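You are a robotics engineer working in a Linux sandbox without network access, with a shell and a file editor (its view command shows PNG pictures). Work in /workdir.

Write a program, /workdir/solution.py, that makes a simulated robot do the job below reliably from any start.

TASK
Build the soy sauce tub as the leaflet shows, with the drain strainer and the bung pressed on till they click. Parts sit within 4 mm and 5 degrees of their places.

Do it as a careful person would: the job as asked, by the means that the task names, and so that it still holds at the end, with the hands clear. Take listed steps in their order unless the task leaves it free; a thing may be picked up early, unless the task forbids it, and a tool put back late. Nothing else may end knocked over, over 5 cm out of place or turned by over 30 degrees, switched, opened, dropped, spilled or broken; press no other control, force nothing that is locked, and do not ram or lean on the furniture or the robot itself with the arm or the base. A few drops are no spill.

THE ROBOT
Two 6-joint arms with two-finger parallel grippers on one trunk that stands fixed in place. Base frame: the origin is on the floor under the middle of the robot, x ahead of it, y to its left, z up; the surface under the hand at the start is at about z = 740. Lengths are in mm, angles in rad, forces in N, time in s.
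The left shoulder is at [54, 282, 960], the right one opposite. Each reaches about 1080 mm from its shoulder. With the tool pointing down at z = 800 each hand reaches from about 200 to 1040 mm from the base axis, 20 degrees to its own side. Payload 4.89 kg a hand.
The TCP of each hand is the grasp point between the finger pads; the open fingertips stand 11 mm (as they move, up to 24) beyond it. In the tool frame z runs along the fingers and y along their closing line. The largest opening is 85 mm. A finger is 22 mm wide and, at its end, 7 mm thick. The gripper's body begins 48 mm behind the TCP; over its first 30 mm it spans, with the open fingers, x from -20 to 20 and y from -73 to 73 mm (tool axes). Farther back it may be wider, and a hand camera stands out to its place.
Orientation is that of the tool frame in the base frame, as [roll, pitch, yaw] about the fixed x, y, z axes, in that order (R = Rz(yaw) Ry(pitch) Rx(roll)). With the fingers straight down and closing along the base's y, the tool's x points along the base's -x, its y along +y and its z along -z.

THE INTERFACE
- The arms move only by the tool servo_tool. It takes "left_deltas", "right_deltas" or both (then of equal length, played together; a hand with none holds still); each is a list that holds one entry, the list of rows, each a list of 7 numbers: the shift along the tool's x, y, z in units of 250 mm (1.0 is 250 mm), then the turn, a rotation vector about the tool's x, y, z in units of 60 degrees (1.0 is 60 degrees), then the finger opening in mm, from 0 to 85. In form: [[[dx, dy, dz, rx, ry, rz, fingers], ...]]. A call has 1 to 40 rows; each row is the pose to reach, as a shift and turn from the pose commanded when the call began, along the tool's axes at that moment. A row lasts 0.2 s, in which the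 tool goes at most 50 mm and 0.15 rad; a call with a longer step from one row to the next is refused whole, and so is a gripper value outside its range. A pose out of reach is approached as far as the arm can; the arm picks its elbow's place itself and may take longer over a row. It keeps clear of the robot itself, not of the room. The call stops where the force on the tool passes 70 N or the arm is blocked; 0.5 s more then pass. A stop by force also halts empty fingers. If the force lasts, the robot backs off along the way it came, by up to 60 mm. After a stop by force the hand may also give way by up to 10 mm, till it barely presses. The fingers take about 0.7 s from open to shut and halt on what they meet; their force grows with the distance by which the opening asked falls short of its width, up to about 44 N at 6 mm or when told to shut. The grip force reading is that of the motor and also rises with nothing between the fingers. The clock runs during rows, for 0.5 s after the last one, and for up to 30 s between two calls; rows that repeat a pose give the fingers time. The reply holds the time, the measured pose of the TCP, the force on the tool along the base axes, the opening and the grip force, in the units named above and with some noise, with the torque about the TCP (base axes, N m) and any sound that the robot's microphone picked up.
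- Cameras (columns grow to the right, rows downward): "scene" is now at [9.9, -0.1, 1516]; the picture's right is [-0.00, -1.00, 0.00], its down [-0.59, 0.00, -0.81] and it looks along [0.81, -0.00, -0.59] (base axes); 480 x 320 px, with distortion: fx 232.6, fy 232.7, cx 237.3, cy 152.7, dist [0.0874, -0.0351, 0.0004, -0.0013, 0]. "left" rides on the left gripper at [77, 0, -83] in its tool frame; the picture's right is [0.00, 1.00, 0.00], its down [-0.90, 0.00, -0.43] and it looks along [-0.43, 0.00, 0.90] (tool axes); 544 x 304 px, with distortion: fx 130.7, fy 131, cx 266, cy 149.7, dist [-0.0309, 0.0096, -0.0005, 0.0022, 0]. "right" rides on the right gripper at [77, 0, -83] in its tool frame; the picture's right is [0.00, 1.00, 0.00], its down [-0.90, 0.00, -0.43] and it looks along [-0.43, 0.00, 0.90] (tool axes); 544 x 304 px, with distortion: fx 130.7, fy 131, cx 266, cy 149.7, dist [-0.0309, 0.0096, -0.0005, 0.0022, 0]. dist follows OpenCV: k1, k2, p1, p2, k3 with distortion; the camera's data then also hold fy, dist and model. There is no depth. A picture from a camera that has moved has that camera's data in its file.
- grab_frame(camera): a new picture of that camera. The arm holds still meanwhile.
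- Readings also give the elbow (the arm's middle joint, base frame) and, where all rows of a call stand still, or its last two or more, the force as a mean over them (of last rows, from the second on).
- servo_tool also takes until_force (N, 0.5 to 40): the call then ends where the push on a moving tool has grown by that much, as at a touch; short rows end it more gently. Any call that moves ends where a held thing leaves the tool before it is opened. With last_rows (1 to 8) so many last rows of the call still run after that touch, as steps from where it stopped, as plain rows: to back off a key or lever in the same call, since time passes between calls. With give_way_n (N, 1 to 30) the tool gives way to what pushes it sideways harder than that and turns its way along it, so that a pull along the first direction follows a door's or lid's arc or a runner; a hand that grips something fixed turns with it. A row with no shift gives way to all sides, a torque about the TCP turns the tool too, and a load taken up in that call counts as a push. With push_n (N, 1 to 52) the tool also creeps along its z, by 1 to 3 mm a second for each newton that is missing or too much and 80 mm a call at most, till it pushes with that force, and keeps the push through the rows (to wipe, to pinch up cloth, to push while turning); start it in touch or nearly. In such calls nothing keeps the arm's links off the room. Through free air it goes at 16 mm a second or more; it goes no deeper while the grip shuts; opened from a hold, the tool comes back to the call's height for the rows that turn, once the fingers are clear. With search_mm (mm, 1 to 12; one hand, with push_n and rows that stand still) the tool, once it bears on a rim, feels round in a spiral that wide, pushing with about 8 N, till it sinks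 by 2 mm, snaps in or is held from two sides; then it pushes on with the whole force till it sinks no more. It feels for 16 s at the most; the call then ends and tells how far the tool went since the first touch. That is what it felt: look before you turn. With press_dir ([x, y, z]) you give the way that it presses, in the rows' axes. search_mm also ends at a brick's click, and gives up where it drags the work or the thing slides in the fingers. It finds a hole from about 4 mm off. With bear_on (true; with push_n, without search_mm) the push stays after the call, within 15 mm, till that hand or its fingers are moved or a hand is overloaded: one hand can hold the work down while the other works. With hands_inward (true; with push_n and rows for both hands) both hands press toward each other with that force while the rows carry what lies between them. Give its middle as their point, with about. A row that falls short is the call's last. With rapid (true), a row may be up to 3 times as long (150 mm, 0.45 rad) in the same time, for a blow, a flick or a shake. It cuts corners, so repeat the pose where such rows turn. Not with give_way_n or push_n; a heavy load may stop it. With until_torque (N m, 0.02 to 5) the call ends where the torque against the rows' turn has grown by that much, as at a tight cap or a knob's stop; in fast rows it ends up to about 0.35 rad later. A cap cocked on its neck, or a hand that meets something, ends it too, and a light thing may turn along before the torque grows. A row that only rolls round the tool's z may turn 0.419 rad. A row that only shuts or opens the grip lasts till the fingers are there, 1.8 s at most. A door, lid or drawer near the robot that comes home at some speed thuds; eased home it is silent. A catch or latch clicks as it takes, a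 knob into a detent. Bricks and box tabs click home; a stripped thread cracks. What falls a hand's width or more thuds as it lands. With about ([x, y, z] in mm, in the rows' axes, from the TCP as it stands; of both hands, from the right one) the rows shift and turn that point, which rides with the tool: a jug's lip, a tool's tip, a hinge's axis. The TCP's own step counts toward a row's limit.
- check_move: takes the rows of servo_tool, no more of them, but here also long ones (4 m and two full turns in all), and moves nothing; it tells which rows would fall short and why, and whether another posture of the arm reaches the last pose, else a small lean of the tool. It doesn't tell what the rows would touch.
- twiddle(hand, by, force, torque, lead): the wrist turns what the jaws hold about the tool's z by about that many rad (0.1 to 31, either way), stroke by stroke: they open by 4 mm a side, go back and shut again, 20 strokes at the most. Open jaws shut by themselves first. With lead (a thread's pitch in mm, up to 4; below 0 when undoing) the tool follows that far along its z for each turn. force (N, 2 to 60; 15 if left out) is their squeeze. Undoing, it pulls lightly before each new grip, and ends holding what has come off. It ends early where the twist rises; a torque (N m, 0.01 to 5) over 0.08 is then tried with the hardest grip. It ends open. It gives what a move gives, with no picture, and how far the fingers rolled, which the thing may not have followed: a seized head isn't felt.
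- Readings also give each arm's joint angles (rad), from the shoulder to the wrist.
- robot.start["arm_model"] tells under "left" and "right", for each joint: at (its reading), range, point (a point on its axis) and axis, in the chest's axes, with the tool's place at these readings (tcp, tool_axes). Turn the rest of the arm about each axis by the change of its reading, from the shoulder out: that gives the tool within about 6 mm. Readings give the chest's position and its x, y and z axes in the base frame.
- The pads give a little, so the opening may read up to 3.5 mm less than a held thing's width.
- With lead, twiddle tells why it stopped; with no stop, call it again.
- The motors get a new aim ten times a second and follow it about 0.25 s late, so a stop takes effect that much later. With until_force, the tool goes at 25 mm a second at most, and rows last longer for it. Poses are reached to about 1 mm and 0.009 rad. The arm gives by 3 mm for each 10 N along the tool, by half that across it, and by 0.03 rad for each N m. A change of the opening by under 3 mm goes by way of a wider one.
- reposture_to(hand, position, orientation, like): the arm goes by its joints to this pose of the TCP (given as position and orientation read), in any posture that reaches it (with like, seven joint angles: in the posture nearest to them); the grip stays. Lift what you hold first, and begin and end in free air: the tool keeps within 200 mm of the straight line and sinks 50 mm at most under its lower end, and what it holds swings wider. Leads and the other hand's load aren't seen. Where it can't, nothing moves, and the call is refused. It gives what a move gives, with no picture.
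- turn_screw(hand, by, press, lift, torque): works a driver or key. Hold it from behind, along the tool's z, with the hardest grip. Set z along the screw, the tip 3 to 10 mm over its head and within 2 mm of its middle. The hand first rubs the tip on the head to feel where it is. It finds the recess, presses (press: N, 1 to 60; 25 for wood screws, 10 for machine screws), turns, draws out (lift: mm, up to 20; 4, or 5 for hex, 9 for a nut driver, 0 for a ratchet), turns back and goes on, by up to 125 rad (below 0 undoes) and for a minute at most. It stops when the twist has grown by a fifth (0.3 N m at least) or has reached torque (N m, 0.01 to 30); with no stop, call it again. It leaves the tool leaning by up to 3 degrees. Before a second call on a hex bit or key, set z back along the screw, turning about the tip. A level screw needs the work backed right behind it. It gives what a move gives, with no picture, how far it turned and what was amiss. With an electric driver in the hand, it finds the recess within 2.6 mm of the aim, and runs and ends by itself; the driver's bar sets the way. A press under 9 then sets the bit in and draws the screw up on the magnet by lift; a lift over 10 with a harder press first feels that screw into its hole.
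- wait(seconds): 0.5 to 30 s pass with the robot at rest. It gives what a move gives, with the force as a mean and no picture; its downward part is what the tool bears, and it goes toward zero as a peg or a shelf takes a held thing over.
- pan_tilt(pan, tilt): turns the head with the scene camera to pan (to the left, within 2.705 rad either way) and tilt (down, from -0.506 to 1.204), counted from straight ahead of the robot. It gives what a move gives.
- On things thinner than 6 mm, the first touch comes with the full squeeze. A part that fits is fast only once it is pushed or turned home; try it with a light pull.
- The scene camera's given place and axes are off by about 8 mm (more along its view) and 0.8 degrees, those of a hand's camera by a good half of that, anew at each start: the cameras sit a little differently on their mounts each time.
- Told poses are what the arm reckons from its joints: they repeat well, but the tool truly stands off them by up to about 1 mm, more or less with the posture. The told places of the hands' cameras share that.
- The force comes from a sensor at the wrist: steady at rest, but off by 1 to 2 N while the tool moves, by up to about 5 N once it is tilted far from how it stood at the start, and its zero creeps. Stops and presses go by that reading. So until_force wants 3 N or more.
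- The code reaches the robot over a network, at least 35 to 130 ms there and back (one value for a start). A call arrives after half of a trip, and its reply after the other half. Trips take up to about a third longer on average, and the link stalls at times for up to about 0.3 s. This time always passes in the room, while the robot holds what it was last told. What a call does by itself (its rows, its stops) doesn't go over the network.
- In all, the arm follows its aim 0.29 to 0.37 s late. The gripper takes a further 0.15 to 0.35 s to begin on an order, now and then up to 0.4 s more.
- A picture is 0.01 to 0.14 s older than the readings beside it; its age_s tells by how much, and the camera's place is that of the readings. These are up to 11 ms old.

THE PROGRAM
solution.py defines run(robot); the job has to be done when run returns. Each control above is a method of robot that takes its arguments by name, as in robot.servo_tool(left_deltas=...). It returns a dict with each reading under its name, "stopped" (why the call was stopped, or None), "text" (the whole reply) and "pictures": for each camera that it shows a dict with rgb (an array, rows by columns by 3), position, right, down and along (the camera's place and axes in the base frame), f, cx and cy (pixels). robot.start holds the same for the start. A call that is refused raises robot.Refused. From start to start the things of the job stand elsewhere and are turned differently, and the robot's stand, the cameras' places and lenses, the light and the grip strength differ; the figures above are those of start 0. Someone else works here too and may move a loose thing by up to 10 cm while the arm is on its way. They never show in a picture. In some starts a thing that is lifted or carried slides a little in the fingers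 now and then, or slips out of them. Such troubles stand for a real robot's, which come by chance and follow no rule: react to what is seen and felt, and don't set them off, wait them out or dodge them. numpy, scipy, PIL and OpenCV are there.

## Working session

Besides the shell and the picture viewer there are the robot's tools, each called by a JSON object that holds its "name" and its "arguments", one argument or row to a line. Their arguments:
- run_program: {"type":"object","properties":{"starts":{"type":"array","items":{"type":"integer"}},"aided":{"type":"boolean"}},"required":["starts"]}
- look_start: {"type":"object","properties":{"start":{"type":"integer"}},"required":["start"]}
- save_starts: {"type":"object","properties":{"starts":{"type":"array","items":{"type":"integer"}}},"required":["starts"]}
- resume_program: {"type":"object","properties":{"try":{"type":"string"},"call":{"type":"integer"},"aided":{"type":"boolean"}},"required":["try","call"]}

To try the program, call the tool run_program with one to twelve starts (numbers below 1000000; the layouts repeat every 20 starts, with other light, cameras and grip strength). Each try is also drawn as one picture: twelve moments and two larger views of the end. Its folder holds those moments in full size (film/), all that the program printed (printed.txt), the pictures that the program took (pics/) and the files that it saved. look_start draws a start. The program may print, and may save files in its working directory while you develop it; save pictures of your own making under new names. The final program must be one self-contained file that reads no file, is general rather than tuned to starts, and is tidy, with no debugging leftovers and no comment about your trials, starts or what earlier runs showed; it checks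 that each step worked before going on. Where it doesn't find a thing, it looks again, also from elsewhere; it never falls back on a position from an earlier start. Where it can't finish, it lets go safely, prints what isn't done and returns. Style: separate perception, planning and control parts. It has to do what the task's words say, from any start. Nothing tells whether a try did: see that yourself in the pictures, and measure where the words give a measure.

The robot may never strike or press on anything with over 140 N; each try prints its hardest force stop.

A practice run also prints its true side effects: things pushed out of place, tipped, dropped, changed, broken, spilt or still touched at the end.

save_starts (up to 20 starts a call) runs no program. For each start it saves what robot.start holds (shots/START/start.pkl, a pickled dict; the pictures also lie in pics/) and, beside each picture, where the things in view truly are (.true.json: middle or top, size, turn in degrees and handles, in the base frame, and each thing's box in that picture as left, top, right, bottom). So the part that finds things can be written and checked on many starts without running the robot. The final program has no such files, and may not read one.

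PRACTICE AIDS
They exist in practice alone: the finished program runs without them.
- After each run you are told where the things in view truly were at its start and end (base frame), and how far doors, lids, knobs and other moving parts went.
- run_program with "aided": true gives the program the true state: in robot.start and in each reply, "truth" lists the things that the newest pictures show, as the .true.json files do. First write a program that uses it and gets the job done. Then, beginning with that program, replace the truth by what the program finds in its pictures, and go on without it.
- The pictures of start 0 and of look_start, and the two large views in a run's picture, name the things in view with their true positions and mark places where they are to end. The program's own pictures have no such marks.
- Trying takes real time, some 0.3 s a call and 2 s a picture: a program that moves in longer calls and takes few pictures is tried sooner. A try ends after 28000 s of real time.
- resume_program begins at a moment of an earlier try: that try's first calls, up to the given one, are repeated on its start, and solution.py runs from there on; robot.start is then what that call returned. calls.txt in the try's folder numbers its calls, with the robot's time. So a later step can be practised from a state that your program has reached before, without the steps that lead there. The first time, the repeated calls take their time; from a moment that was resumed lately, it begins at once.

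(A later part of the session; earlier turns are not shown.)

```bash
cd /workdir && cat src/c_see.py
```

```text
# ======================================================================================================
# Perception
# ======================================================================================================

def log_colour(rgb):
    """Tint, coolness and lightness; the first two change little with the shading."""
    return np.log(rgb + 0.02) @ np.float32([[1, 0, 0], [-1.5, -1.25, 1], [0.5, 1, 0]])


class Camera:
    """What is learnt about a hand's camera: how far it sits off its told place, and how it shows the drum."""

    def __init__(self):
        self.mount_error = np.zeros(6)
        self.drum_colour, self.colour_doubt = np.array([0.14, -0.2, -0.9]), np.array([0.05, 0.1, 0.2])


class View:
    """One picture of a hand's camera, with where the camera and the tool were."""

    def __init__(self, picture, tool, gap, camera):
        self.rgb = np.asarray(picture["rgb"], np.float32) / 255
        self.light = self.rgb ** 2.2
        self.told = shift(*picture["position"])
        axes = np.array([picture["right"], picture["down"], picture["along"]], float).T
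        self.told[:3, :3] = Rotation.from_matrix(axes).as_matrix()
        self.focal = np.array([picture["f"], picture.get("fy", picture["f"])])
        self.middle = np.array([picture["cx"], picture["cy"]]) - 0.5
        self.distortion = np.asarray(picture.get("dist", np.zeros(5)), float)
        self.tool, self.gripper = tool, gripper_blocks(gap, 1.5)
        self.camera = camera

    @property
    def pose(self):
        return self.told @ nudge(self.camera.mount_error)

    def pixels(self, points):
        """Where points given in the camera's frame fall in the picture."""
        depth = np.maximum(points[..., 2], 1e-3)
        x, y = np.clip(points[..., 0] / depth, -3, 3), np.clip(points[..., 1] / depth, -3, 3)
        k1, k2, p1, p2, k3 = self.distortion
        r2 = x * x + y * y
        radial = 1 + r2 * (k1 + r2 * (k2 + r2 * k3))
        bent = np.stack([x * radial + 2 * p1 * x * y + p2 * (r2 + 2 * x * x),
                         y * radial + p1 * (r2 + 2 * y * y) + 2 * p2 * x * y], -1)
        return bent * self.focal + self.middle

    def project(self, points):
        return self.pixels(apply(inverse(self.pose), points))

    def shows(self, points, border=4):
        """Which points of the base frame are in the picture and not behind the gripper."""
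        pixels = self.project(points)
        seen = np.all((pixels > border) & (pixels < np.array(self.rgb.shape[1::-1]) - 1 - border), -1)
        to_tool = inverse(self.tool)
        local, eye = apply(to_tool, points), apply(to_tool, self.pose[:3, 3])
        for block in self.gripper:
            seen[seen] = ~block.hides(local[seen], eye)
        return seen

    def colour(self, points):
        pixels = self.project(np.asarray(points, float)).astype(np.float32).reshape(1, -1, 2)
        return cv2.remap(self.rgb, pixels, None, cv2.INTER_LINEAR)[0]

    def likeness(self, rgb, colour):
        """From 0 to 1: how well these samples of the picture go with the colour."""
        off = log_colour(rgb) - np.float32(self.camera.drum_colour + colour[0])
        return 1 / (1 + (off ** 2 @ np.float32(np.hypot(colour[1], self.camera.colour_doubt) ** -2) / 6) ** 2)


def unscreened(points, eye, screens, seen):
    """Takes from the points marked as seen those that lie behind one of the screens: (shape, pose)."""
    for shape, pose in screens:
        back = inverse(pose)
        local, local_eye = apply(back, points), apply(back, eye)
        behind = seen & shape.bounds.hides(local, local_eye)
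        if behind.any():
            seen[behind] = ~np.any([block.hides(local[behind], local_eye) for block in shape.blocks], 0)
    return seen


class Edges:
    """The edges of one picture that lie near those of a shape, searched across them."""

    STEP = 0.25

    def __init__(self, view, shape, pose, reach, screens=()):
        """pose is the shape's pose in the base frame, reach the search distance in pixels; screens are
        (shape, pose) of other things that may stand in the way."""
        camera = view.pose
        world = apply(pose, shape.points)
        seen = shape.visible(apply(inverse(pose), camera[:3, 3]))
        seen[seen] = view.shows(world[seen])
        seen = unscreened(world, camera[:3, 3], screens, seen)
        self.view, self.index, self.points = view, np.flatnonzero(seen), shape.points[seen]
        self.found, self.across = np.zeros((0, 2)), np.zeros((0, 2))
        self.weight, self.strength = np.zeros(0), np.zeros(0)
        if seen.any():
            self._search(shape, inverse(camera) @ pose, reach)

    def _search(self, shape, in_camera, reach):
        view = self.view
        pixels = view.pixels(apply(in_camera, self.points))
        along = view.pixels(apply(in_camera, self.points + shape.tangents[self.index])) - pixels
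        scale = np.linalg.norm(along, axis=1)
        along = unit(along)
        self.across = np.c_[-along[:, 1], along[:, 0]]
        offsets = np.arange(-reach - 1, reach + 1.01, self.STEP)
        profile = 0
        for side in (-0.7, 0, 0.7):
            grid = (pixels + side * along)[:, None] + offsets[None, :, None] * self.across[:, None]
            profile = profile + cv2.remap(view.light, grid.astype(np.float32), None, cv2.INTER_CUBIC) / 3
        slope, offsets = profile[:, 6:] - profile[:, :-6], offsets[3:-3]
        slope = slope / (np.maximum(profile.mean(1, keepdims=True), 0) + 0.004) ** 0.55
        strength = np.linalg.norm(slope, axis=2)
        strength[shape.contrast[self.index, None] * slope.sum(2) < 0] = 0
        inner = strength[:, 1:-1]
        peaks = (inner >= strength[:, :-2]) & (inner > strength[:, 2:])
        merit = np.sqrt(inner) * peaks * np.exp(-0.5 * (offsets[1:-1] / (0.8 * reach)) ** 2)
        rows, best = np.arange(len(pixels)), merit.argmax(1) + 1
        before, peak, after = (strength[rows, best + k] for k in (-1, 0, 1))
        fine = np.clip(0.5 * (before - after) / np.minimum(before - 2 * peak + after, -1e-9), -1, 1)
        self.found = pixels + (offsets[best] + self.STEP * fine)[:, None] * self.across
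        self.strength = peak * (merit.max(1) > 0)
        self.weight = np.clip((self.strength - 0.03) / 0.15, 0, 1) * np.minimum(1, 2 * scale)

    def misses(self, in_camera):
        """How far, in pixels, the shape's edges lie from those found, with the shape at this pose."""
        return np.sum((self.view.pixels(apply(in_camera, self.points)) - self.found) * self.across, 1)


def solve(residuals, start, spread, weights, softness):
    """Robust Gauss-Newton on pixel misses, with a Gaussian prior of that spread round zero."""
    values = np.array(start, float)
    for _ in range(4):
        misses = residuals(values)
        slopes = np.array([(residuals(values + 0.01 * step) - misses) / 0.01 for step in np.eye(len(values))])
        trust = weights / (1 + (misses / softness) ** 2) ** 2 / 0.6 ** 2
        normal = (slopes * trust) @ slopes.T + np.diag(spread ** -2.0)
        values -= np.linalg.solve(normal, (slopes * trust) @ misses + values / spread ** 2)
    return values


class Fit:
    """The result of laying a shape onto pictures; support is the share of its edges that they bear out."""

    def __init__(self, pose, support):
        self.pose, self.support = pose, support


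def fit_shape(shape, views, pose, spread, reaches=(3, 2, 1.5), screens=(), about=None):
    """Refines the shape's pose. spread is how far it may be off in the six directions of its own frame, or
    of the frame `about`; reaches are the search distances in pixels, one for each round.

    Neighbouring edge points share their errors, so those of one picture count as 80 at most.
    """
    about, spread = pose if about is None else about, np.asarray(spread, float)
    free, within = spread > 0, inverse(about) @ pose
    to_camera = [inverse(view.pose) for view in views]

    def placed(values):
        six = np.zeros(6)
        six[free] = values
        return about @ nudge(six) @ within

    def residuals(values):
        now = placed(values)
        return np.concatenate([edge.misses(frame @ now) for edge, frame in zip(edges, to_camera)])

    values = np.zeros(free.sum())
    for reach in reaches:
        edges = [Edges(view, shape, placed(values), reach, screens) for view in views]
        if sum(len(edge.weight) for edge in edges) < 12:
            return Fit(pose, 0.0)
        weights = np.concatenate([edge.weight / max(1, edge.weight.sum() / 80) for edge in edges])
        values = solve(residuals, values, spread[free], weights, 0.6 * reach)
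    strong = np.concatenate([edge.strength for edge in edges]) > 0.05
    return Fit(placed(values), np.mean(strong & (np.abs(residuals(values)) < 0.7)))


def chart(views, corner, size, cell, z, colour):
    """The views laid on the level plane at height z; what truly lies at that height adds up over the views.

    Gives the edges, as complex numbers with twice the edge's direction as their angle, and the likeness to
    the colour.
    """
    coarse = np.array(size) // 4
    x, y = (corner[k] + cell * (4 * np.arange(coarse[k]) + 1.5) for k in (0, 1))
    grid = np.stack([*np.meshgrid(x, y, indexing="ij"), np.full(coarse, z)], -1)
    edges, weights = np.zeros(size, np.complex64), np.full(size, 0.02, np.float32)
    likeness = weights * np.float32(np.log(0.1))
    for view in views:
        sight = view.pose[:3, 3] - grid
        distance = np.linalg.norm(sight, axis=-1)
        detail = view.focal[0] * sight[..., 2] / distance ** 2
        seen = view.shows(grid.reshape(-1, 3)).reshape(coarse) & (sight[..., 2] > 40)
        weight = cv2.erode((seen * np.minimum(detail, 0.4) ** 2).astype(np.float32), None)
        pixels, weight, detail = (cv2.resize(layer.astype(np.float32), size[::-1])
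                                  for layer in (view.project(grid), weight, detail))
        flat = cv2.GaussianBlur(cv2.remap(view.rgb, pixels, None, cv2.INTER_LINEAR), None, 0.7)
        slope = (cv2.Sobel(flat, -1, 0, 1) + 1j * cv2.Sobel(flat, -1, 1, 0)) / 8
        faint = 0.035 * np.clip(detail * cell, 0.3, 1.5)
        edges += weight * np.sum(slope ** 2, -1) / (np.sum(np.abs(slope) ** 2, -1) + faint ** 2)
        likeness += weight * np.log(0.1 + view.likeness(flat, colour))
        weights += weight
    return ndimage.gaussian_filter(edges / weights, 0.8), np.exp(likeness / weights) - 0.1


def propose(shape, colour, rest, symmetry, views, area, count):
    """Likely poses of a shape that lies as `rest` says, turned about z and shifted within the area
    (x0, x1, y0, y1), as (score, pose), best first. Only its level edges that show from above count."""
    points = apply(rest, shape.points)
    tangents, outward = (vectors @ rest[:3, :3].T for vectors in (shape.tangents, shape.first + shape.second))
    level = shape.visible(apply(inverse(rest), [0, 0, 1e5])) & (np.abs(tangents[:, 2]) < 0.4)
    heights = points[level, 2]
    points, tangents, outward = (rows[level, 0] + 1j * rows[level, 1] for rows in (points, tangents, outward))
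    outward = (np.abs(outward) > 0.3) * np.exp(1j * np.angle(outward))
    radius = np.abs(points).max() + 5
    cell = float(np.clip(radius / 45, 1.5, 3.0))
    corner = np.array(area[::2]) - radius
    size = tuple(4 * fft.next_fast_len(int((area[k + 1] - area[k] + 2 * radius) / cell / 4) + 1) for k in (0, 2))

    def spectrum(places, values):
        cells, pattern = np.round(places / cell), np.zeros(size, np.complex64)
        np.add.at(pattern, (cells.real.astype(int), cells.imag.astype(int)), values)
        return np.conj(fft.fft2(pattern))

    layers = np.round((heights.max() - heights) / 9)
    layers = [layers == layer for layer in np.unique(layers) if np.mean(layers == layer) > 0.08]
    charts = [[fft.fft2(image) for image in chart(views, corner, size, cell, heights[layer].mean(), colour)]
              for layer in layers]
    best, best_yaw = np.full(size, -np.inf), np.zeros(size)
    for yaw in np.linspace(0, symmetry, 1 + int(np.radians(symmetry) * radius / (2.5 * cell)), endpoint=False):
        spin, total = np.exp(1j * np.radians(yaw)), 0
        for layer, (edges, likeness) in zip(layers, charts):
            rim, out = points[layer] * spin, outward[layer] * spin
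            total = total + edges * spectrum(rim, -(tangents[layer] * spin) ** 2)
            total = total + likeness * spectrum(np.r_[rim - 2 * out, rim + 4 * out], np.r_[abs(out), -0.6 * abs(out)])
        score = fft.ifft2(total).real / np.sum(layers)
        best_yaw[score > best] = yaw
        best = np.maximum(best, score)
    places = corner + cell * np.argwhere(best == ndimage.maximum_filter(best, 9))
    places = places[np.all((places >= area[::2]) & (places <= area[1::2]), 1)]
    cells = tuple(np.round((places - corner) / cell).astype(int).T)
    return [(best[cells][k], upright(*places[k], 0, best_yaw[cells][k]) @ rest)
            for k in np.argsort(-best[cells])[:count]]


def calibrate(views, tub):
    """Finds how a camera truly sits on its mount, from views of the bare tub bottom from several sides.

    Writes that and the drum's colour into the views' camera, and returns the fit of the tub.
    """
    camera = views[0].camera
    spread = np.array([5, 5, 8, 0.6, 0.6, 0.6, 12, 12, 0.6, 4])

    def placed(values):
        return tub @ upright(*values[6:])

    def residuals(values):
        return np.concatenate([edge.misses(inverse(edge.view.told @ nudge(values[:6])) @ placed(values))
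                               for edge in edges])

    apart = [fit_shape(TUB.shape, [view], tub, (8, 8, 8, 0.7, 0.7, 2), (7, 4, 2.5)).pose for view in views]
    values, poses = np.r_[camera.mount_error, np.zeros(4)], apart
    for softness in (2.0, 0.8, 0.5):
        edges = [Edges(view, MORTISE_RING, pose, 2) for view, pose in zip(views, poses)]
        weights = np.concatenate([edge.weight for edge in edges])
        for factor in (3, 1):
            values = solve(residuals, values, spread, weights, factor * softness)
        camera.mount_error, poses = values[:6], [placed(values)] * len(views)
    spots = apply(placed(values), at_height(np.vstack([circle(25), circle(45)]), DRUM_TOP))
    camera.drum_colour = np.median(log_colour(np.vstack([view.colour(spots)[view.shows(spots)] for view in views])), 0)
    camera.colour_doubt = np.zeros(3)
    return Fit(placed(values), np.mean(np.abs(residuals(values)) < 0.7))


def face_front(views, tub):
    """The tub's pose turned on by whole slots, till the long end of its board is where the pictures show it."""
    poses = [tub @ turn(z=angle) for angle in range(0, 360, 30)]
    fits = [fit_shape(TUB_FRONT, views, pose, (0.5, 0.5, 0, 0, 0, 0.3), (2, 1.5)) for pose in poses]
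    best = np.argmax([fit.support for fit in fits])
    note("front", best, np.array([fit.support for fit in fits]) * 100)
    return Fit(upright(*tub[:2, 3], TABLE, heading(poses[best])), fits[best].support)


def nearest_views(views, point, count, showing_only=True):
< truncated lines 290-329 >
...st.support, difference(pose, best.pose))
    if hangs:
        guesses = [(0, angle, swivel) for angle in (3, 6, 10, 14, 19, 25) for swivel in (0, -5, 5)]
    else:
        guesses = [(sag, 0, swivel) for sag in (0, 4, 8, 13) for swivel in (0, -4, 4, -9, 9) if best.support < 0.65]
    bar = best.support + (0.03 if hangs else 0.12)
    for sag, angle, swivel in guesses:
        slid = raised(view.tool @ droop(in_hand[:3, 3], angle, swivel) @ in_hand, -sag)
        fit = fit_shape(kind.shape, [view], slid, (2.5, 0.6, 2.5, 3 if hangs else 1, 3, 1), screens=screens, about=pads)
        if fit.support > bar:
            best, bar = fit, fit.support
    if guesses:
        note("SLID?", best.support, difference(pose, best.pose))
    return best


class Clues:
    """What one picture shows of a missing part, beyond what the known things account for.

    Its layers are pictures without distortion: the depth of the known things, the odds that a pixel shows the
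    part and not them, and the edges, as complex numbers with twice the edge's direction as their angle.
    """

    def __init__(self, view, colour, things):
        self.size = np.array(view.rgb.shape[1::-1])
        pixels = np.dstack(np.meshgrid(*map(np.arange, self.size)))
        self.rays = np.dstack([(pixels - view.middle) / view.focal, np.ones(self.size[::-1])]).astype(np.float32)
        self.to_camera, self.eye = inverse(view.pose), view.pose[:3, 3]
        self.lens = np.c_[np.diag(view.focal), view.middle + 0.5].astype(np.float32)
        rgb = cv2.remap(view.rgb, view.pixels(self.rays).astype(np.float32), None, cv2.INTER_LINEAR, borderValue=np.nan)
        self.depths = np.where(np.isnan(rgb[..., 0]), 0, 3000).astype(np.float32)
        rgb = np.nan_to_num(rgb)
        for block in view.gripper:
            self.depths[self._draw(block, view.tool)] = 0
        colours, indices = [colour, TEAL], np.uint8(self._draw(TABLE_TOP, np.eye(4)))
        for thing in things:
            for count, block in enumerate(thing.kind.shape.blocks):
                shade = DARK_WOOD if thing.kind.colour is PINE and count else thing.kind.colour
                colours += [shade] * (shade not in colours)
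                indices[self._draw(block, thing.pose)] = colours.index(shade)
        known = np.max([view.likeness(rgb, shade) * cv2.dilate(np.uint8(indices == index), np.ones((5, 5)))
                        for index, shade in enumerate(colours)], 0)
        self.odds = cv2.GaussianBlur(np.log((0.1 + view.likeness(rgb, colour)) / (0.1 + np.maximum(known, 0.2))), None, 0.7)
        slope = (cv2.Sobel(rgb, -1, 1, 0) + 1j * cv2.Sobel(rgb, -1, 0, 1)) / 8 / (rgb + 0.15)
        self.edges = ndimage.gaussian_filter(-np.sum(slope ** 2, -1) / (np.sum(np.abs(slope) ** 2, -1) + 0.06 ** 2), 0.8)

    def _draw(self, block, pose):
        """Puts the block into the depths; gives the pixels where it is in front."""
        step, front = self.to_camera @ pose, np.zeros(self.depths.shape, bool)
        corners = apply(step, np.vstack([block.low, block.high]))
        pixels = (corners / np.maximum(corners[:, 2:], 1e-3)) @ self.lens.T
        low, high = np.clip([pixels.min(0), pixels.max(0) + 1], 0, self.size).astype(int)
        window = np.s_[low[1]:high[1], low[0]:high[0]]
        normals = block.normals @ step[:3, :3].T
        rates = np.tensordot(np.float32(normals), self.rays[window], (1, 2)) + np.float32(1e-9)
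        cross = np.float32(block.offsets + normals @ step[:3, 3])[:, None, None] / rates
        enter, leave = np.where(rates < 0, cross, 0).max(0), np.where(rates > 0, cross, 3000).min(0)
        front[window] = (enter < leave) & (enter < self.depths[window])
        self.depths[window] = np.where(front[window], enter, self.depths[window])
        return front

    def locate(self, points):
        """For points in the camera's frame: their pixels, as complex numbers and as an index, and which show."""
        depth = np.maximum(points[..., 2], 1)
        x, y = (points[..., k] / depth * self.lens[k, k] + self.lens[k, 2] for k in (0, 1))
        column, row = np.clip(x, 0, self.size[0] - 1), np.clip(y, 0, self.size[1] - 1)
        index = row.astype(np.int32) * int(self.size[0]) + column.astype(np.int32)
        return x + 1j * y, index, (column == x) & (row == y) & (depth > 20) & (depth < self.depths.take(index) + 3)

    def colour_odds(self, poses, points):
        """The odds at the points of a body in each of the poses, 0 where they don't show, and which show."""
        _, index, seen = self.locate(apply_all(np.float32(self.to_camera @ poses), np.float32(points)))
        return self.odds.take(index) * seen, seen

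    def edge_match(self, poses, shape, chosen):
        """For each of the poses: how well the chosen edge points of the shape lie on edges, and how many show."""
        steps, points = np.float32(self.to_camera @ poses), np.float32(shape.points[chosen])
        pixels, index, seen = self.locate(apply_all(steps, points))
        along = self.locate(apply_all(steps, points + np.float32(shape.tangents[chosen])))[0] - pixels
        eyes = -np.einsum("nij,ni->nj", steps[:, :3, :3], steps[:, :3, 3])
        seen &= np.any([eyes @ normals.T > np.sum(normals * points, 1)
                        for normals in (shape.first[chosen], shape.second[chosen])], 0)
        match = (self.edges.take(index) * np.conj(along) ** 2).real / (np.abs(along) ** 2 + 1e-3)
        return np.sum(match * seen, 1), np.sum(seen, 1)


class Hunt:
    """The search for a part that may lie in any way."""

    def __init__(self, kind, views, bench):
        self.kind, self.views, self.room, self.solids = kind, views, bench.room(), bench.solids()
        self.clues = [Clues(view, kind.colour, bench.things) for view in views]
        self.random = np.random.default_rng(len(views))
        self.body, self.skin = scattered(kind.core, 20), scattered(kind.skin, 60)
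        self.edge_points = self.random.permutation(np.flatnonzero(~kind.shape.smooth))[:90]

    def odds(self, poses, points):
        odds, seen = np.sum([clue.colour_odds(poses, points) for clue in self.clues], 0)
        return (odds - 0.3) / (seen + 1)

    def gaps(self, poses):
        """How high the part would float in these poses."""
        return self.room.spare(apply_all(poses, self.skin), -2).min(1)

    def scores(self, poses):
        match, seen = np.sum([clue.edge_match(poses, self.kind.shape, self.edge_points) for clue in self.clues], 0)
        gaps = self.gaps(poses)
        return (self.odds(poses, self.body).mean(1) + 2 * match / (seen + 30)
                - np.clip(np.maximum(gaps - 5, -3 - gaps) / 40, 0, 1))

    def settled(self, poses, share):
        some = self.random.random(len(poses)) < share
        poses[some, 2, 3] -= self.gaps(poses[some])
        return poses

    def draw(self, area, count):
        """Random poses, most of them about level, in which the part covers a spot that has its colour."""
        random = self.random
        spots = np.mgrid[area[0]:area[1]:4, area[2]:area[3]:4, :1].reshape(3, -1).T.astype(float)
        spots[:, 2] = -self.room.spare(spots, -2)
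        spots = np.vstack([spots + (0, 0, height) for height in (5, 14, 28, 50, 80) if height < self.kind.shape.radius + 15])
        weights = np.exp(5 * self.odds(np.eye(4)[None], spots)[0])
        turns = (Rotation.from_rotvec(random.normal(0, (1, 1, 0), (count, 3)) * random.choice((0, 0.25, 1), (count, 1)))
                 * Rotation.from_rotvec(random.normal(0, (0, 0, 10), (count, 3)))
                 * Rotation.create_group("O")[random.integers(24, size=count)])
        poses = np.tile(np.eye(4), (count, 1, 1))
        poses[:, :3, :3] = turns.as_matrix()
        poses[:, :3, 3] = random.choice(spots, count, p=weights / weights.sum()) - turns.apply(random.choice(self.body, count))
        return self.settled(poses, 0.8)

    def climb(self, poses):
        """Lets ever fewer of the poses try ever smaller random steps; gives the last ones, best first."""
        scores, middle = self.scores(poses), self.kind.middle
        radius = np.linalg.norm(self.skin - middle, axis=1).max()
        for keep, step in zip((2000, 1200, 700, 400, 250, 150, 100, 80, 60), (8, 8, 6, 5, 4, 3, 2, 1.5, 1)):
            order = np.argsort(-scores)[:keep]
            poses, scores = poses[order], scores[order]
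            for _ in range(max(4, 3000 // keep)):
                sizes = step * self.random.normal(0, 1, (keep, 6)) * (self.random.random((keep, 6)) < 0.5)
                moved = poses.copy()
                moved[:, :3, :3] = Rotation.from_rotvec(sizes[:, 3:] / radius).as_matrix() @ poses[:, :3, :3]
                moved[:, :3, 3] += sizes[:, :3] + (poses - moved)[:, :3, :3] @ middle
                tried = self.scores(self.settled(moved, 0.4))
                poses[tried > scores], scores = moved[tried > scores], np.maximum(scores, tried)
        return poses[np.argsort(-scores)]

    def best(self, area):
        """The best fit within the area, of the likeliest poses and of those that look much like them."""
        kind, poses, guesses = self.kind, self.draw(area, 40000), []
        for pose in self.climb(poses[np.argsort(-self.odds(poses, self.body).mean(1))[:4000]]):
            if len(guesses) < 3 * len(kind.flips) and not any(kind.is_alike(pose, guess, 6, 20) for guess in guesses):
                guesses += [pose @ flip for flip in kind.flips]
        fits = [fit_shape(kind.shape, nearest_views(self.views, middle, 4), pose, (3, 3, 3, 6, 6, 6), (3, 2, 1.5, 1.5),
                          self.solids, shift(*middle)) for pose in guesses for middle in [apply(pose, kind.middle)]]
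        scores = self.scores(np.array([fit.pose for fit in fits]))
        merits = scores / 2 + [fit.support for fit in fits]
        self.log = [(merits[k], scores[k], fits[k].support, fits[k].pose) for k in np.argsort(-merits)]
        best = np.argmax(merits)
        return Fit(fits[best].pose, fits[best].support * np.clip(scores[best] / 0.7, 0, 1))


class Bench:
    """What is known of the things on the table."""

    AREA = (580, 990, -640, 520)
    SURE = 0.5

    def __init__(self):
        self.things = []

    def the(self, kind):
        return next((thing for thing in self.things if thing.kind is kind), None)

    def loose(self, kind):
        return [thing for thing in self.things if thing.kind is kind and thing.step is None]

    def missing(self):
        return [kind for kind, count in PARTS.items() if sum(thing.kind is kind for thing in self.things) < count]

    def solids(self, without=None):
        return [(thing.kind.shape, thing.pose) for thing in self.things if thing is not without]

    def room(self, without=None):
        return Room(self.solids(without))

    def put(self, kind, pose):
        """Notes the tub or a tray at that pose, with all that is seated in it."""
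        fixture = self.the(kind)
        if fixture is None:
            self.things.append(Thing(kind, pose))
            return
        for thing in self.things:
            if thing.on is kind:
                thing.pose = pose @ inverse(fixture.pose) @ thing.pose
        fixture.pose = pose

    def check(self, kind, views):
        """Refines the pose of the tub or a tray as these pictures' arm reckons it; tells whether they show it."""
        fixture = self.the(kind)
        level = upright(*fixture.pose[:2, 3], TABLE, heading(fixture.pose))
        for spread, reaches in (((2, 2, 1, 0.2, 0.2, 0.8), (3, 2, 1.5)), ((8, 8, 1, 0.2, 0.2, 3), (8, 5, 3, 1.5))):
            fit = fit_shape(kind.shape, views, level, spread, reaches, self.solids(fixture))
            note(kind.name[:3], fit.support, difference(level, fit.pose))
            if fit.support >= self.SURE:
                self.put(kind, fit.pose)
                return True
        return False

    def find_tub(self, views):
        """The best fit of the tub bottom, with room for the errors of a camera that isn't calibrated."""
        fits = [fit_shape(TUB.shape, nearest_views(views, pose[:3, 3], 1), pose, (20, 20, 20, 2, 2, 8), (6, 3, 1.5))
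                for _, pose in propose(TUB.shape, TUB.colour, shift(z=TABLE), 360, views, self.AREA, 3)]
        best = max(fits, key=lambda fit: fit.support)
        return Fit(face_front(nearest_views(views, best.pose[:3, 3], 1), best.pose).pose, best.support)

    def find_tray(self, kind, views):
        """The best fit of a tray that faces the robot. The stave tray's edges are taken to be hidden by a full rack."""
        fits, others = [Fit(None, 0.0)], self.solids(self.the(kind))
        for _, found in propose(BOARD, PINE, shift(z=TABLE), 180, views, self.AREA, 5):
            pose = upright(*found[:3, 3], wrapped(heading(found), 180))
            if not any(shape in (STAVE_TRAY.shape, HOOP_TRAY.shape) and np.linalg.norm(other[:3, 3] - pose[:3, 3]) < 250
                       for shape, other in others):
                staves = [(STAVE.shape, place) for place in rack_places(pose) if kind is STAVE_TRAY]
                fits.append(fit_shape(kind.shape, nearest_views(views, pose[:3, 3] + (0, 0, 300), 4, False), pose,
                                      (5, 5, 1, 0, 0, 2), (4, 2.5, 1.5), others + staves))
        note("tray", np.array([fit.support for fit in fits]) * 100)
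        return max(fits, key=lambda fit: fit.support)

    def stock_rack(self, views):
        """Adds the staves that the pictures show at the evenly spaced places in the grooves."""
        staves = [Thing(STAVE, pose, STAVE_TRAY) for pose in rack_places(self.the(STAVE_TRAY).pose)
                  if not any(clash(STAVE, pose, STAVE.shape, stave.pose) for stave in self.loose(STAVE))]
        self.things += staves
        for stave in staves:
            fit = examine(STAVE, stave.pose, nearest_views(views, stave.middle, 4), self.solids(stave),
                          (0.5, 2, 0.5, 0, 0, 0))
            note("rack", fit.support, difference(stave.pose, fit.pose))
            if fit.support < 0.4:
                self.things.remove(stave)
            elif abs(difference(stave.pose, fit.pose)[1]) > 3:
                stave.pose = fit.pose

    def find(self, kind, views, area=AREA):
        """The best fit of a part that stands as it is laid out, on a tray or the table, and isn't known yet."""
        solids, room, fits = self.solids(), self.room(), [Fit(None, 0.0)]
        for level in (TRAY, TABLE):
            for _, pose in propose(kind.shape, kind.colour, raised(kind.laid_out, level), kind.symmetry, views, area, 6):
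                near = nearest_views(views, apply(pose, kind.middle), 6)
                if colour_match(kind, pose, near, solids) > 0.3 and not any(clash(kind, pose, *solid) for solid in solids):
                    fit = examine(kind, pose, near[:3], solids)
                    if room.bears(apply(fit.pose, kind.skin)):
                        fits.append(fit)
        return max(fits, key=lambda fit: fit.support)
```

```bash
cd /workdir && sed -n 288,332p src/c_see.py
```

```text
def nearest_views(views, point, count, showing_only=True):
    showing = [view for view in views if not showing_only or view.shows(point[None])[0]]
    return sorted(showing, key=lambda view: np.linalg.norm(view.pose[:3, 3] - point))[:count]


def colour_match(kind, pose, views, screens=()):
    """How well the pictures show the part's colour where its body would be."""
    points, matches = apply(pose, kind.core), []
    for view in views:
        seen = unscreened(points, view.pose[:3, 3], screens, view.shows(points))
        matches += list(view.likeness(view.colour(points), kind.colour)[seen])
    return np.mean(matches) if matches else 0.0


def clash(kind, pose, shape, other_pose):
    """Whether the part would share room with the other shape."""
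    if np.linalg.norm(pose[:3, 3] - other_pose[:3, 3]) > kind.shape.radius + shape.radius:
        return False
    step = inverse(other_pose) @ pose
    for body, points in ((shape, apply(step, kind.core)), (kind.shape, apply(inverse(step), shape.points[::4]))):
        if np.mean(np.max([block.depth(points) for block in body.blocks], 0) > -1) > 0.2:
            return True
    return False


def examine(kind, pose, views, screens, spread=(3, 3, 0.3, 0, 0, 4), reaches=(3, 2, 1.5)):
    """Fits the part to the pictures near that pose; its support also counts the colour. spread is about the
    part's middle, along level axes that share its heading."""
    about = upright(*apply(pose, kind.middle), heading(pose))
    fit = fit_shape(kind.shape, views, pose, spread, reaches, screens, about)
    fit.support *= min(1.0, colour_match(kind, fit.pose, views, screens) / 0.6)
    return fit


def examine_held(kind, pose, view, screens, doubt):
    """Fits a part that should be at that pose in the fingers, but may have slid, swivelled or drooped there.
    doubt is 1 for a part that was taken from where it was laid out, more for others."""
    pads, hangs, in_hand = view.tool @ PADS, kind in HOOPS, inverse(view.tool) @ pose
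    spread = np.array([doubt, 0.3, 0.7 * doubt, 3 if hangs else 0.4, 0.6 * doubt, 0.5])
    best = fit_shape(kind.shape, [view], pose, spread, screens=screens, about=pads)
    note("in hand", best.support, difference(pose, best.pose))
    if hangs:
        guesses = [(0, angle, swivel) for angle in (3, 6, 10, 14, 19, 25) for swivel in (0, -5, 5)]
    else:
```

```bash
cd /workdir && cat src/d_plan.py src/e_arm.py
```

```text
# ======================================================================================================
# Planning
# ======================================================================================================

class Stuck(Exception):
    """The job cannot go on."""


class Reach:
    """What one arm can reach, from the lengths of its links."""

    WRIST, HEEL, OFFSET, MOST_STRETCH, MOST_ROLL = 242.0, 100.0, 134.0, 806.0, 166.0

    def __init__(self, side):
        self.sign = 1 if side == "left" else -1
        self.root = np.array([60.0, 420.0 * self.sign, 960.0])

    def _wrist(self, positions, pointing):
        """The wrist's middle, the normal of the arm's plane and the axis of the wrist's middle joint."""
        wrist = positions - self.WRIST * pointing
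        x, y, _ = (wrist - self.root).T
        swing = np.arctan2(y, x) + self.sign * np.arcsin(self.OFFSET / np.maximum(np.hypot(x, y), self.OFFSET))
        across = np.stack([-np.sin(swing), np.cos(swing), 0 * swing], -1)
        return wrist, across, unit(np.cross(pointing, across))

    def posture(self, poses):
        """For each pose: the arm's stretch, the last joint's roll, and points in the wrist and forearm."""
        pointing = poses[:, :3, 2]
        wrist, across, axis = self._wrist(poses[:, :3, 3], pointing)
        heel = wrist - self.HEEL * axis
        forearm = heel + self.sign * self.OFFSET * across
        stretch = np.linalg.norm(forearm - self.root, axis=1)
        stretch[(np.abs(np.sum(pointing * across, 1)) > 0.93) | (stretch < 250)] = np.inf
        roll = np.degrees(np.arctan2(np.sum(poses[:, :3, 1] * axis, 1), -np.sum(poses[:, :3, 0] * axis, 1)))
        return stretch, roll, np.stack([wrist, heel, forearm, 0.8 * forearm + 0.2 * self.root], 1)

    def strain(self, poses):
        """A cost that grows toward the limits of the arm and is infinite beyond them."""
        stretch, roll, _ = self.posture(poses)
        cost = np.maximum(np.minimum(stretch, 1e4) - 760, 0) / 3 + np.maximum(np.abs(roll) - 140, 0) / 3
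        return np.where((stretch < self.MOST_STRETCH) & (np.abs(roll) < self.MOST_ROLL), cost, np.inf)

    def eased(self, pose, most=12):
        """The pose, leant about the fingertips toward the shoulder by as little as brings it within reach."""
        tips = apply(pose, (0, 0, 20))
        axis = unit(np.cross(tips - self.root, (0, 0, 1)))
        leant = np.array([shift(*tips) @ turn(*angle * axis) @ shift(*-tips) @ pose for angle in range(most + 1)])
        return leant[np.argmax(self.posture(leant)[0] < self.MOST_STRETCH - 1)]

    def poses(self, positions, pointing, roll):
        """Tool poses from where the TCP is, where the fingers point and the last joint's roll."""
        axis, roll = self._wrist(positions, pointing)[2], np.radians(roll)[:, None]
        x = -np.cos(roll) * axis - np.sin(roll) * np.cross(pointing, axis)
        poses = np.tile(np.eye(4), (len(x), 1, 1))
        poses[:, :3] = np.stack([x, np.cross(pointing, x), pointing, positions], -1)
        return poses

    def between(self, start, end, shares):
        """Poses on the straight way from start to end, with the last joint kept within its range."""
        shares = np.asarray(shares, float)
        first, last = self.posture(np.array([start, end]))[1]
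        return self.poses(start[:3, 3] + np.outer(shares, end[:3, 3] - start[:3, 3]),
                          unit(start[:3, 2] + np.outer(shares, end[:3, 2] - start[:3, 2])),
                          first + shares * (last - first))

    def extent(self, start, end):
        """The length of that way, and the angle by which the tool turns on it."""
        poses = self.between(start, end, np.linspace(0, 1, 9))
        turns = Rotation.from_matrix(poses[:-1, :3, :3].transpose(0, 2, 1) @ poses[1:, :3, :3]).magnitude()
        return np.linalg.norm(end[:3, 3] - start[:3, 3]), 8 * np.degrees(turns.max())

    def leg(self, start, end, step):
        """That way as rows that start and end gently."""
        length, angle = self.extent(start, end)
        rows = max(length / step, angle / 8.2)
        speeds = np.ones(1) if rows < 0.5 else np.r_[0.5, np.ones(int(np.ceil(rows)) - 1), 0.5]
        return self.between(start, end, np.cumsum(speeds) / speeds.sum())


class Room:
    """How high everything on the table stands, in cells of 1 mm."""

    CORNER, SIZE, LEAFLET = np.array([400.0, -700.0]), np.array([800, 1400]), 975.0

    def __init__(self, things, floor=TABLE):
        """things are (shape, pose); behind them all the leaflet leans back."""
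        slope = TABLE + 1.73 * (np.arange(self.SIZE[0]) + self.CORNER[0] - self.LEAFLET)
        self.heights = np.repeat(np.clip(slope, floor, 1010).astype(np.float32)[:, None], self.SIZE[1], 1)
        self.grown = {}
        for shape, pose in things:
            for block in shape.blocks:
                self._add(block, shift(*-self.CORNER) @ pose)

    def _add(self, block, pose):
        corners, normals = apply(pose, np.vstack([block.low, block.high])), block.normals @ pose[:3, :3].T
        low, high = np.clip([corners[:, :2].min(0), corners[:, :2].max(0) + 2], 0, self.SIZE - 1).astype(int)
        patch = self.heights[low[0]:high[0] + 1, low[1]:high[1] + 1]
        outline = cv2.convexHull(np.round(16 * (corners[:, :2] - low)[:, ::-1]).astype(np.int32))
        covered = cv2.fillConvexPoly(np.zeros(patch.shape, np.uint8), outline, 1, shift=4) > 0
        x, y = (np.arange(low[k], high[k] + 1) - pose[k, 3] for k in (0, 1))
        upward = normals[:, 2] > 0.2
        tops = [(offset - normal[0] * x[:, None] - normal[1] * y) / normal[2]
                for normal, offset in zip(normals[upward], block.offsets[upward])]
        np.maximum(patch, pose[2, 3] + np.min(tops, 0), out=patch, where=covered, casting="unsafe")

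    def spare(self, points, margin):
        """How high the points are above whatever stands within the margin of them; a margin below 0 shrinks it."""
        if margin not in self.grown:
            kernel = cv2.getStructuringElement(cv2.MORPH_ELLIPSE if margin < 8 else cv2.MORPH_RECT,
                                               (2 * abs(margin) + 1,) * 2)
            self.grown[margin] = (cv2.dilate if margin >= 0 else cv2.erode)(self.heights, kernel)
        cells = np.clip((points[..., :2] - self.CORNER + 0.5).astype(int), 0, self.SIZE - 1)
        return points[..., 2] - self.grown[margin][cells[..., 0], cells[..., 1]]

    def bears(self, skin):
        """Whether a part with this skin would rest on something: it neither floats nor sinks in."""
        return self.spare(skin, 3).min() < 3.5 and np.mean(self.spare(skin, -3) < -3.5) < 0.02

    def clear(self, poses, skin, margin, above=1):
        """For each pose, whether the skin stays that far above all that stands within the margin of it."""
        poses = np.reshape(poses, (-1, 4, 4))
        return np.concatenate([self.spare(apply_all(some, skin), margin).min(1, initial=np.inf) >= above
                               for some in np.array_split(poses, 1 + len(poses) // 100)])

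    def allows(self, reach, poses, skin, margin, above=None):
        """Whether the arm reaches all these poses, with the skin that far from everything."""
        poses = np.reshape(poses, (-1, 4, 4))
        return (np.isfinite(reach.strain(poses)).all() and self.spare(reach.posture(poses)[2], 55).min() >= 68
                and self.clear(poses, skin, margin, margin if above is None else above).all())


def plan_route(reach, room, start, goal, skin):
    """Stations of a free way from start to goal: straight up, across and straight down. None if there is none."""
    def stations(pose, margin):
        lifted = [pose] + [reach.eased(raised(pose, height), height // 10) for height in (15, 30, 50, 75, 105, 140, 180)]
        return [pose for pose in lifted if room.allows(reach, pose, skin, margin)]

    def is_free(first, second, margin):
        length, angle = reach.extent(first, second)
        shares = np.linspace(0, 1, 3 + int((length + 2.5 * angle) / 12))
        return all(room.allows(reach, reach.between(first, second, part), skin, margin)
                   for part in (shares[::4], shares))

    def length(way):
        return np.linalg.norm(np.diff([pose[:3, 3] for pose in way], axis=0), axis=1).sum()

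    for margin in (12, 6):
        ways = []
        for first, last in itertools.product(stations(start, margin), stations(goal, margin)):
            ways.append([start, first, last, goal])
            middle = reach.between(first, last, [0.5])[0]
            for back, up in ((0, 60), (90, 20), (180, 60)):
                ways.append([start, first, shift(-back, 0, up) @ middle, last, goal])
        ways.sort(key=lambda way: length(way) + 60 * len(way))
        for way in ways[:12] + ways[12::len(ways) // 30 + 1]:
            if all(is_free(*pair, margin) for pair in zip(way[1:-2], way[2:-1])):
                return [pose for before, pose in zip(way, way[1:]) if not np.allclose(before, pose)]
    return None


def plan_look(reach, room, skin, point, distance, roll=0.0, lean=0, origin=CAMERA):
    """A free pose with the point that far ahead of the origin, a place on the hand; None if there is none.

    The hand leans back toward its shoulder by `lean`, or by as much more as it needs to get there.
    """
    outward = unit((point - reach.root) * [1, 1, 0])
    for more, farther in itertools.product(range(0, 45, 5), (0, 20, 45, 80)):
        angle = np.radians(lean + more)
        pointing = np.sin(angle) * outward - [0, 0, np.cos(angle)]
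        pose = reach.poses((point - (distance + farther) * pointing)[None], pointing[None], [roll])[0]
        pose = pose @ shift(*-origin[:3])
        if room.allows(reach, pose, skin, 12) and reach.strain(pose[None])[0] < 12:
            return pose
    return None


class Step:
    """One part's way into a seat.

    It ends at one of the places, which are in the frame of the thing of the kind `on`. The hand brings the part
    to the entry, which lies `aside` from the mouth of the seat, then to the mouth, and pushes it in by `depth`
    along `way`, with one of the forces after the other. Where it meets the rim, the hand feels round with the
    force `feel`. The part is in once the hand is within `slack` of its place; the hand may go on `beyond` that.
    A hoop is let go `slide` above its place. neighbours are the sides of a stave on which others stand.
    """

    def __init__(self, name, kind, on, places, depth, forces, way=(0, 0, -1), aside=(0, 0, 6), feel=5, slack=3.2,
                 beyond=8.0, slide=0.0, clicks=False, neighbours=()):
        self.name, self.kind, self.on, self.depth, self.forces = name, kind, on, depth, forces
        self.places = np.array([place @ turn(z=angle) for place in places for angle in range(0, 360, kind.symmetry or 15)])
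        self.way, self.aside, self.feel, self.slack = np.array(way, float), np.array(aside, float), feel, slack
        self.beyond, self.slide, self.clicks, self.neighbours = beyond, slide, clicks, neighbours
        self.fixture = TUB if on in PARTS else on

    def base(self, bench):
        return bench.the(self.on).pose if self.on else np.eye(4)

    def stations(self, bench, places):
        """The poses above those places at the entry, at the mouth and where the hand lets go."""
        end = np.array([0, 0, self.slide])
        mouth = end - (self.depth + 3) * self.way
        return [self.base(bench) @ shift(*offset) @ places for offset in (mouth + self.aside, mouth, end)]


def stave_steps(angles):
    """Each stave comes in from the side where no neighbour stands yet, the last one from outside."""
    steps, taken = [], set()
    for angle in angles:
        left, right = (angle + 30) % 360 in taken, (angle - 30) % 360 in taken
        aside = apply(turn(z=angle), (30, 0, 6) if left and right else (4, 18 * (right - left), 6))
        steps.append(Step(f"stave {len(steps) + 1}", STAVE, TUB, [slot_pose(angle)], 14, (10, 16), aside=aside, slack=4,
                          neighbours=[1] * left + [-1] * right))
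        taken.add(angle % 360)
    return steps


def hoop_step(kind, seat, overlap):
    """A hoop comes in high, since it may droop, and is let go once it is round the staves' tops by the overlap."""
    return Step(kind.name, kind, TUB, [shift(z=DRUM_TOP + seat)], overlap, (4,), aside=(0, 0, 40), feel=0, beyond=0,
                slide=STAVE_TOP - seat - overlap)


LEAFLET = [
    Step("drain strainer", STRAINER, TUB, [shift(z=DRUM_TOP)], 9, (9, 15), clicks=True),
    Step("drip dish", DISH, TUB, [shift(DISH_PLACE, 0, BOARD_TOP + 2)], 4, (4, 7), slack=2.6),
    Step("spigot", SPIGOT, TUB, [shift(-DRUM_RADIUS, 0, SPIGOT_HEIGHT)], 30, (3,), (1, 0, 0), (-8, 0, 0), 3, 5.5, 1.5),
    Step("spigot key", KEY, SPIGOT, [shift(-20, 0, 9)], 16, (5, 8), feel=3),
    *stave_steps((0, -30, -60, -90, 30, 60, 90, 120, 150, 240, 210, 180)),
    hoop_step(BROAD_HOOP, 0, 7),
    hoop_step(NARROW_HOOP, STAVE_STEP, 4),
    Step("lid", LID, TUB, [shift(z=DRUM_TOP + STAVE_TOP)], 7, (5, 8)),
    Step("bung", BUNG, LID, [shift(z=8)], 14, (9, 15), clicks=True),
]


def stages(kind):
    """Steps that set a fallen part down to be gripped anew, the most useful first."""
    spots = [upright(x, y, TABLE, yaw) for x in (690, 790) for y in (-555, 455) for yaw in range(0, 360, 45)]
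    steps = [Step("the table", kind, None, [spot @ rest for spot in spots], 0, (4,), aside=(0, 0, 10), feel=0, slack=6)
             for rest in kind.rests]
    if kind is STAVE:
        places = [upright(x, y, GROOVE_TOP, yaw) for x in GROOVES for y in range(-120, 121, 12) for yaw in (0, 180)]
        steps.insert(0, Step("a groove", kind, STAVE_TRAY, places, 14, (6, 9), slack=4))
    return steps


class Carry:
    """A plan for one part: the arm, its grip with the tool's pose in the part's frame, and the step's place."""

    def __init__(self, arm, thing, grip, tool, step, place):
        self.arm, self.thing, self.grip, self.tool, self.step, self.place = arm, thing, grip, tool, step, place

    def stations(self, bench):
        return self.step.stations(bench, self.place @ self.tool)

    def skin(self):
        """The hand with the part, and for a hoop also where it would be if it drooped."""
        kind = self.thing.kind
        part = apply(inverse(self.tool), kind.skin)
        drooped = [apply(droop(part.mean(0), 18), part)] if kind in HOOPS else []
        return np.vstack([hand_skin(self.grip.width), part, *drooped])

    def hover(self):
        """The pose from which the part is looked at, with the fingertips just above it."""
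        pick = self.thing.pose @ self.tool
        lowest = apply(pick, hand_skin(self.grip.opening))[:, 2].min()
        return self.arm.reach.eased(raised(pick, apply(self.thing.pose, self.thing.kind.skin)[:, 2].max() + 14 - lowest))


MARGINS = ((5, 0), (2, 4), (1, 10))


def posture_costs(reach, poses, cleared):
    """The cost of standing at these poses and of the way from there to the cleared ones."""
    lean = np.degrees(np.arccos(np.clip(-poses[:, 2, 2], -1, 1)))
    return np.where(lean < 76, lean / 4, np.inf) + reach.strain(poses) + reach.strain(cleared)


def pick_costs(arm, thing, grip, rooms=None):
    """What each of the grip's tool poses costs at the thing. rooms are the room with the thing and without it."""
    picks = thing.pose @ grip.tools
    costs = grip.costs + posture_costs(arm.reach, picks, shift(z=45) @ picks)
    costs += np.abs(arm.reach.posture(picks)[1] - arm.reach.posture(arm.aim[None])[1]) / 40
    costs += 0.1 * max(0, -arm.reach.sign * thing.pose[1, 3])
    if rooms:
        unsettled = np.flatnonzero(np.isfinite(costs))
        unsettled = unsettled[rooms[0].clear(picks[unsettled], hand_skin(grip.opening), 1)]
        skin, penalties = np.vstack([hand_skin(grip.opening), hand_skin(grip.width)]), np.full(len(costs), np.inf)
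        for margin, penalty in MARGINS:
            clear = rooms[1].clear(picks[unsettled], skin, margin)
            penalties[unsettled[clear]], unsettled = penalty, unsettled[~clear]
        costs += penalties
    return costs


def carry_options(arm, bench, thing, grip, step, costs):
    """The ways in which the arm reaches one of the step's places with that grip, cheapest first: their costs,
    the tool's poses in the part's frame and the places. costs are those of the picks."""
    tools, costs = grip.tools[np.isfinite(costs)], costs[np.isfinite(costs)]
    entries, _, ends = (poses.reshape(-1, 4, 4) for poses in step.stations(bench, step.places[:, None] @ tools))
    rolls = np.tile(arm.reach.posture(thing.pose @ tools)[1], len(step.places)) - arm.reach.posture(ends)[1]
    costs = np.tile(costs, len(step.places)) + posture_costs(arm.reach, ends, entries) + np.abs(rolls) / 40
    order = np.argsort(costs)[:np.isfinite(costs).sum()]
    return costs[order], tools[order % max(len(tools), 1)], step.places[order // max(len(tools), 1)]


def burdens(arms, bench, staves, later_steps):
    """For each of the staves: the least that the later steps cost with the others, if it is used now."""
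    def least_cost(arm, stave, step):
        costs, tools, _ = carry_options(arm, bench, stave, *STAVE.grips, step, pick_costs(arm, stave, *STAVE.grips))
        return costs[np.all(np.outer(tools[:, 1, 2], step.neighbours) > -0.2, 1)].min(initial=300)

    costs = np.array([[min(least_cost(arm, stave, step) for arm in arms) for step in later_steps] for stave in staves])
    others = [np.delete(costs, index, 0) for index in range(len(staves))]
    return [table[linear_sum_assignment(table)].sum() for table in others]


def plan_carry(arms, bench, things, step, grips, later_steps=(), leads_on=lambda pose: True):
    """The easiest carry of one of the things to a place of the step, with the hand clear of everything on the
    way. leads_on tells whether the job can go on with the part at that place."""
    room, room_without, trials = bench.room(), functools.lru_cache(2)(bench.room), []
    at_place = room_without(things[0]) if len(things) == 1 else room
    for thing, burden in zip(things, burdens(arms, bench, things, later_steps)):
        for arm, grip in itertools.product(arms, grips):
            costs, tools, places = carry_options(arm, bench, thing, grip, step,
                                                 pick_costs(arm, thing, grip, (room, room_without(thing))))
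            ends = step.stations(bench, places[:4000] @ tools[:4000])[2]
            for k in np.flatnonzero(at_place.clear(ends, hand_skin(grip.release, 4), 1))[:1500 // len(grips)]:
                carry = Carry(arm, thing, grip, tools[k], step, places[k])
                trials += [(costs[k] + 2 * penalty + burden, margin, carry) for margin, penalty in MARGINS]
    refused, dead_ends = set(), []
    for _, margin, carry in sorted(trials, key=lambda trial: trial[0]):
        reach, grip, (entry, mouth, end) = carry.arm.reach, carry.grip, carry.stations(bench)
        part = end @ inverse(carry.tool)
        if (carry in refused or any(step.kind.is_alike(part, pose) for pose in dead_ends)
                or not at_place.allows(reach, end, hand_skin(grip.release), margin, 1)
                or not at_place.allows(reach, [mouth, blend(mouth, entry, 0.5), entry], hand_skin(grip.width), margin, 1)
                or step not in LEAFLET and not at_place.clear(mouth @ inverse(carry.tool), step.kind.skin, 6).all()):
            continue
        if (Room([(step.kind.shape, part)]).clear(end, hand_skin(grip.release), 1).all()
                and plan_route(reach, room_without(carry.thing), carry.thing.pose @ carry.tool, entry, carry.skin())
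                and plan_route(reach, room, carry.arm.aim, carry.hover(), hand_skin(grip.opening))):
            if leads_on(part):
                return carry
            dead_ends.append(part)
        refused.add(carry)
        if len(refused) > 30 or len(dead_ends) > 5:
            break
    return None


def plan_rescue(arms, bench, thing, step, ways_round):
    """The first carry of the few that bring a fallen part to its step's place, by way of some of those stages."""
    carry = plan_carry(arms, bench, [thing], step, thing.kind.all_grips)
    for index, stage in enumerate(ways_round):
        carry = carry or plan_carry(
            arms, bench, [thing], stage, thing.kind.all_grips,
            leads_on=lambda pose: plan_rescue(arms, bench, Thing(thing.kind, pose), step, ways_round[:index]))
    return carry


def plan_step(arms, bench, step, later_steps):
    """The next carry toward the step. A fallen part comes first, as it may be in the way of the others."""
    things = bench.loose(step.kind)
    standing = [thing for thing in things if tilt(thing.pose) < 3]
    fallen = [thing for thing in things if thing not in standing]
    plans = itertools.chain(
        (plan_rescue(arms, bench, thing, step, stages(step.kind)) for thing in fallen),
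        (plan_carry(arms, bench, standing, step, step.kind.grips, later_steps) for _ in standing[:1]),
        (plan_rescue(arms, bench, thing, step, stages(step.kind)[:1]) for thing in standing))
    return next(filter(None, plans), None)


# ======================================================================================================
# Control
# ======================================================================================================

class Arm:
    """One arm: the pose it was last told to take (aim), and what it reads."""

    def __init__(self, robot, side, sounds):
        self.robot, self.side, self.sounds = robot, side, sounds
        self.camera = Camera()
        self.read(robot.start)
        self.aim, self.reach = self.pose, Reach(side)
        self.opening = float(np.clip(self.gap, 0, 85))

    def listen(self, reply):
        for heard in re.findall(r"heard: (.*)", reply["text"]):
            self.sounds += re.findall(r"\w+", heard)
            note("heard", heard)
        return reply

    def read(self, reply):
        self.reply = self.listen(reply)
        self.pose = shift(*reply[self.side + "_position"])
        self.pose[:3, :3] = Rotation.from_euler("xyz", reply[self.side + "_orientation"]).as_matrix()
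        self.force = np.array(reply[self.side + "_force"])
        self.gap = reply[self.side + "_finger_gap"]

    def rows(self, poses):
        steps = [difference(self.aim, pose) for pose in poses]
        return [[*(step[:3] / 250).tolist(), *(step[3:] / 60).tolist(), float(self.opening)] for step in steps]

    def send(self, poses, **options):
        """Plays one row for each pose; tells whether the call ran to its end."""
        self.read(self.robot.servo_tool(**{self.side + "_deltas": [self.rows(poses)]}, **options))
        finished = self.reply["stopped"] is None
        note_stop(self)
        travel = np.linalg.norm(difference(self.aim, poses[-1]))
        resting = len(poses) > 1 and poses[-1] is poses[-2]
        if not finished or "push_n" in options:
            self.aim = self.pose
        else:
            self.aim = blend(poses[-1], self.pose, min(1.0, travel / 40) if resting else 0.0)
        return finished

    def follow(self, poses, **options):
        """Plays any number of rows, in as few calls as the interface allows."""
        poses = list(poses)
        while poses:
            count = 1
            while count < min(len(poses), 40) and np.linalg.norm(difference(self.aim, poses[count])[3:]) < 160:
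                count += 1
            if not self.send(poses[:count], **options):
                return False
            poses = poses[count:]
        return True

    def move(self, *goals, step=48.0, rest=0, **options):
        """Goes straight from goal to goal, by at most `step` mm a row."""
        poses = [self.aim]
        for goal in goals:
            poses += list(self.reach.leg(poses[-1], goal, step))
        return self.follow(poses[1:] + poses[-1:] * rest, **options)

    def set_fingers(self, opening):
        self.opening = opening
        self.send([self.aim] * 2)

    def look(self):
        self.seen = self.listen(self.robot.grab_frame(camera=self.side))
        picture = self.seen["pictures"][self.side]
        keep_view(self, picture)
        return View(picture, self.pose, self.gap, self.camera)
```

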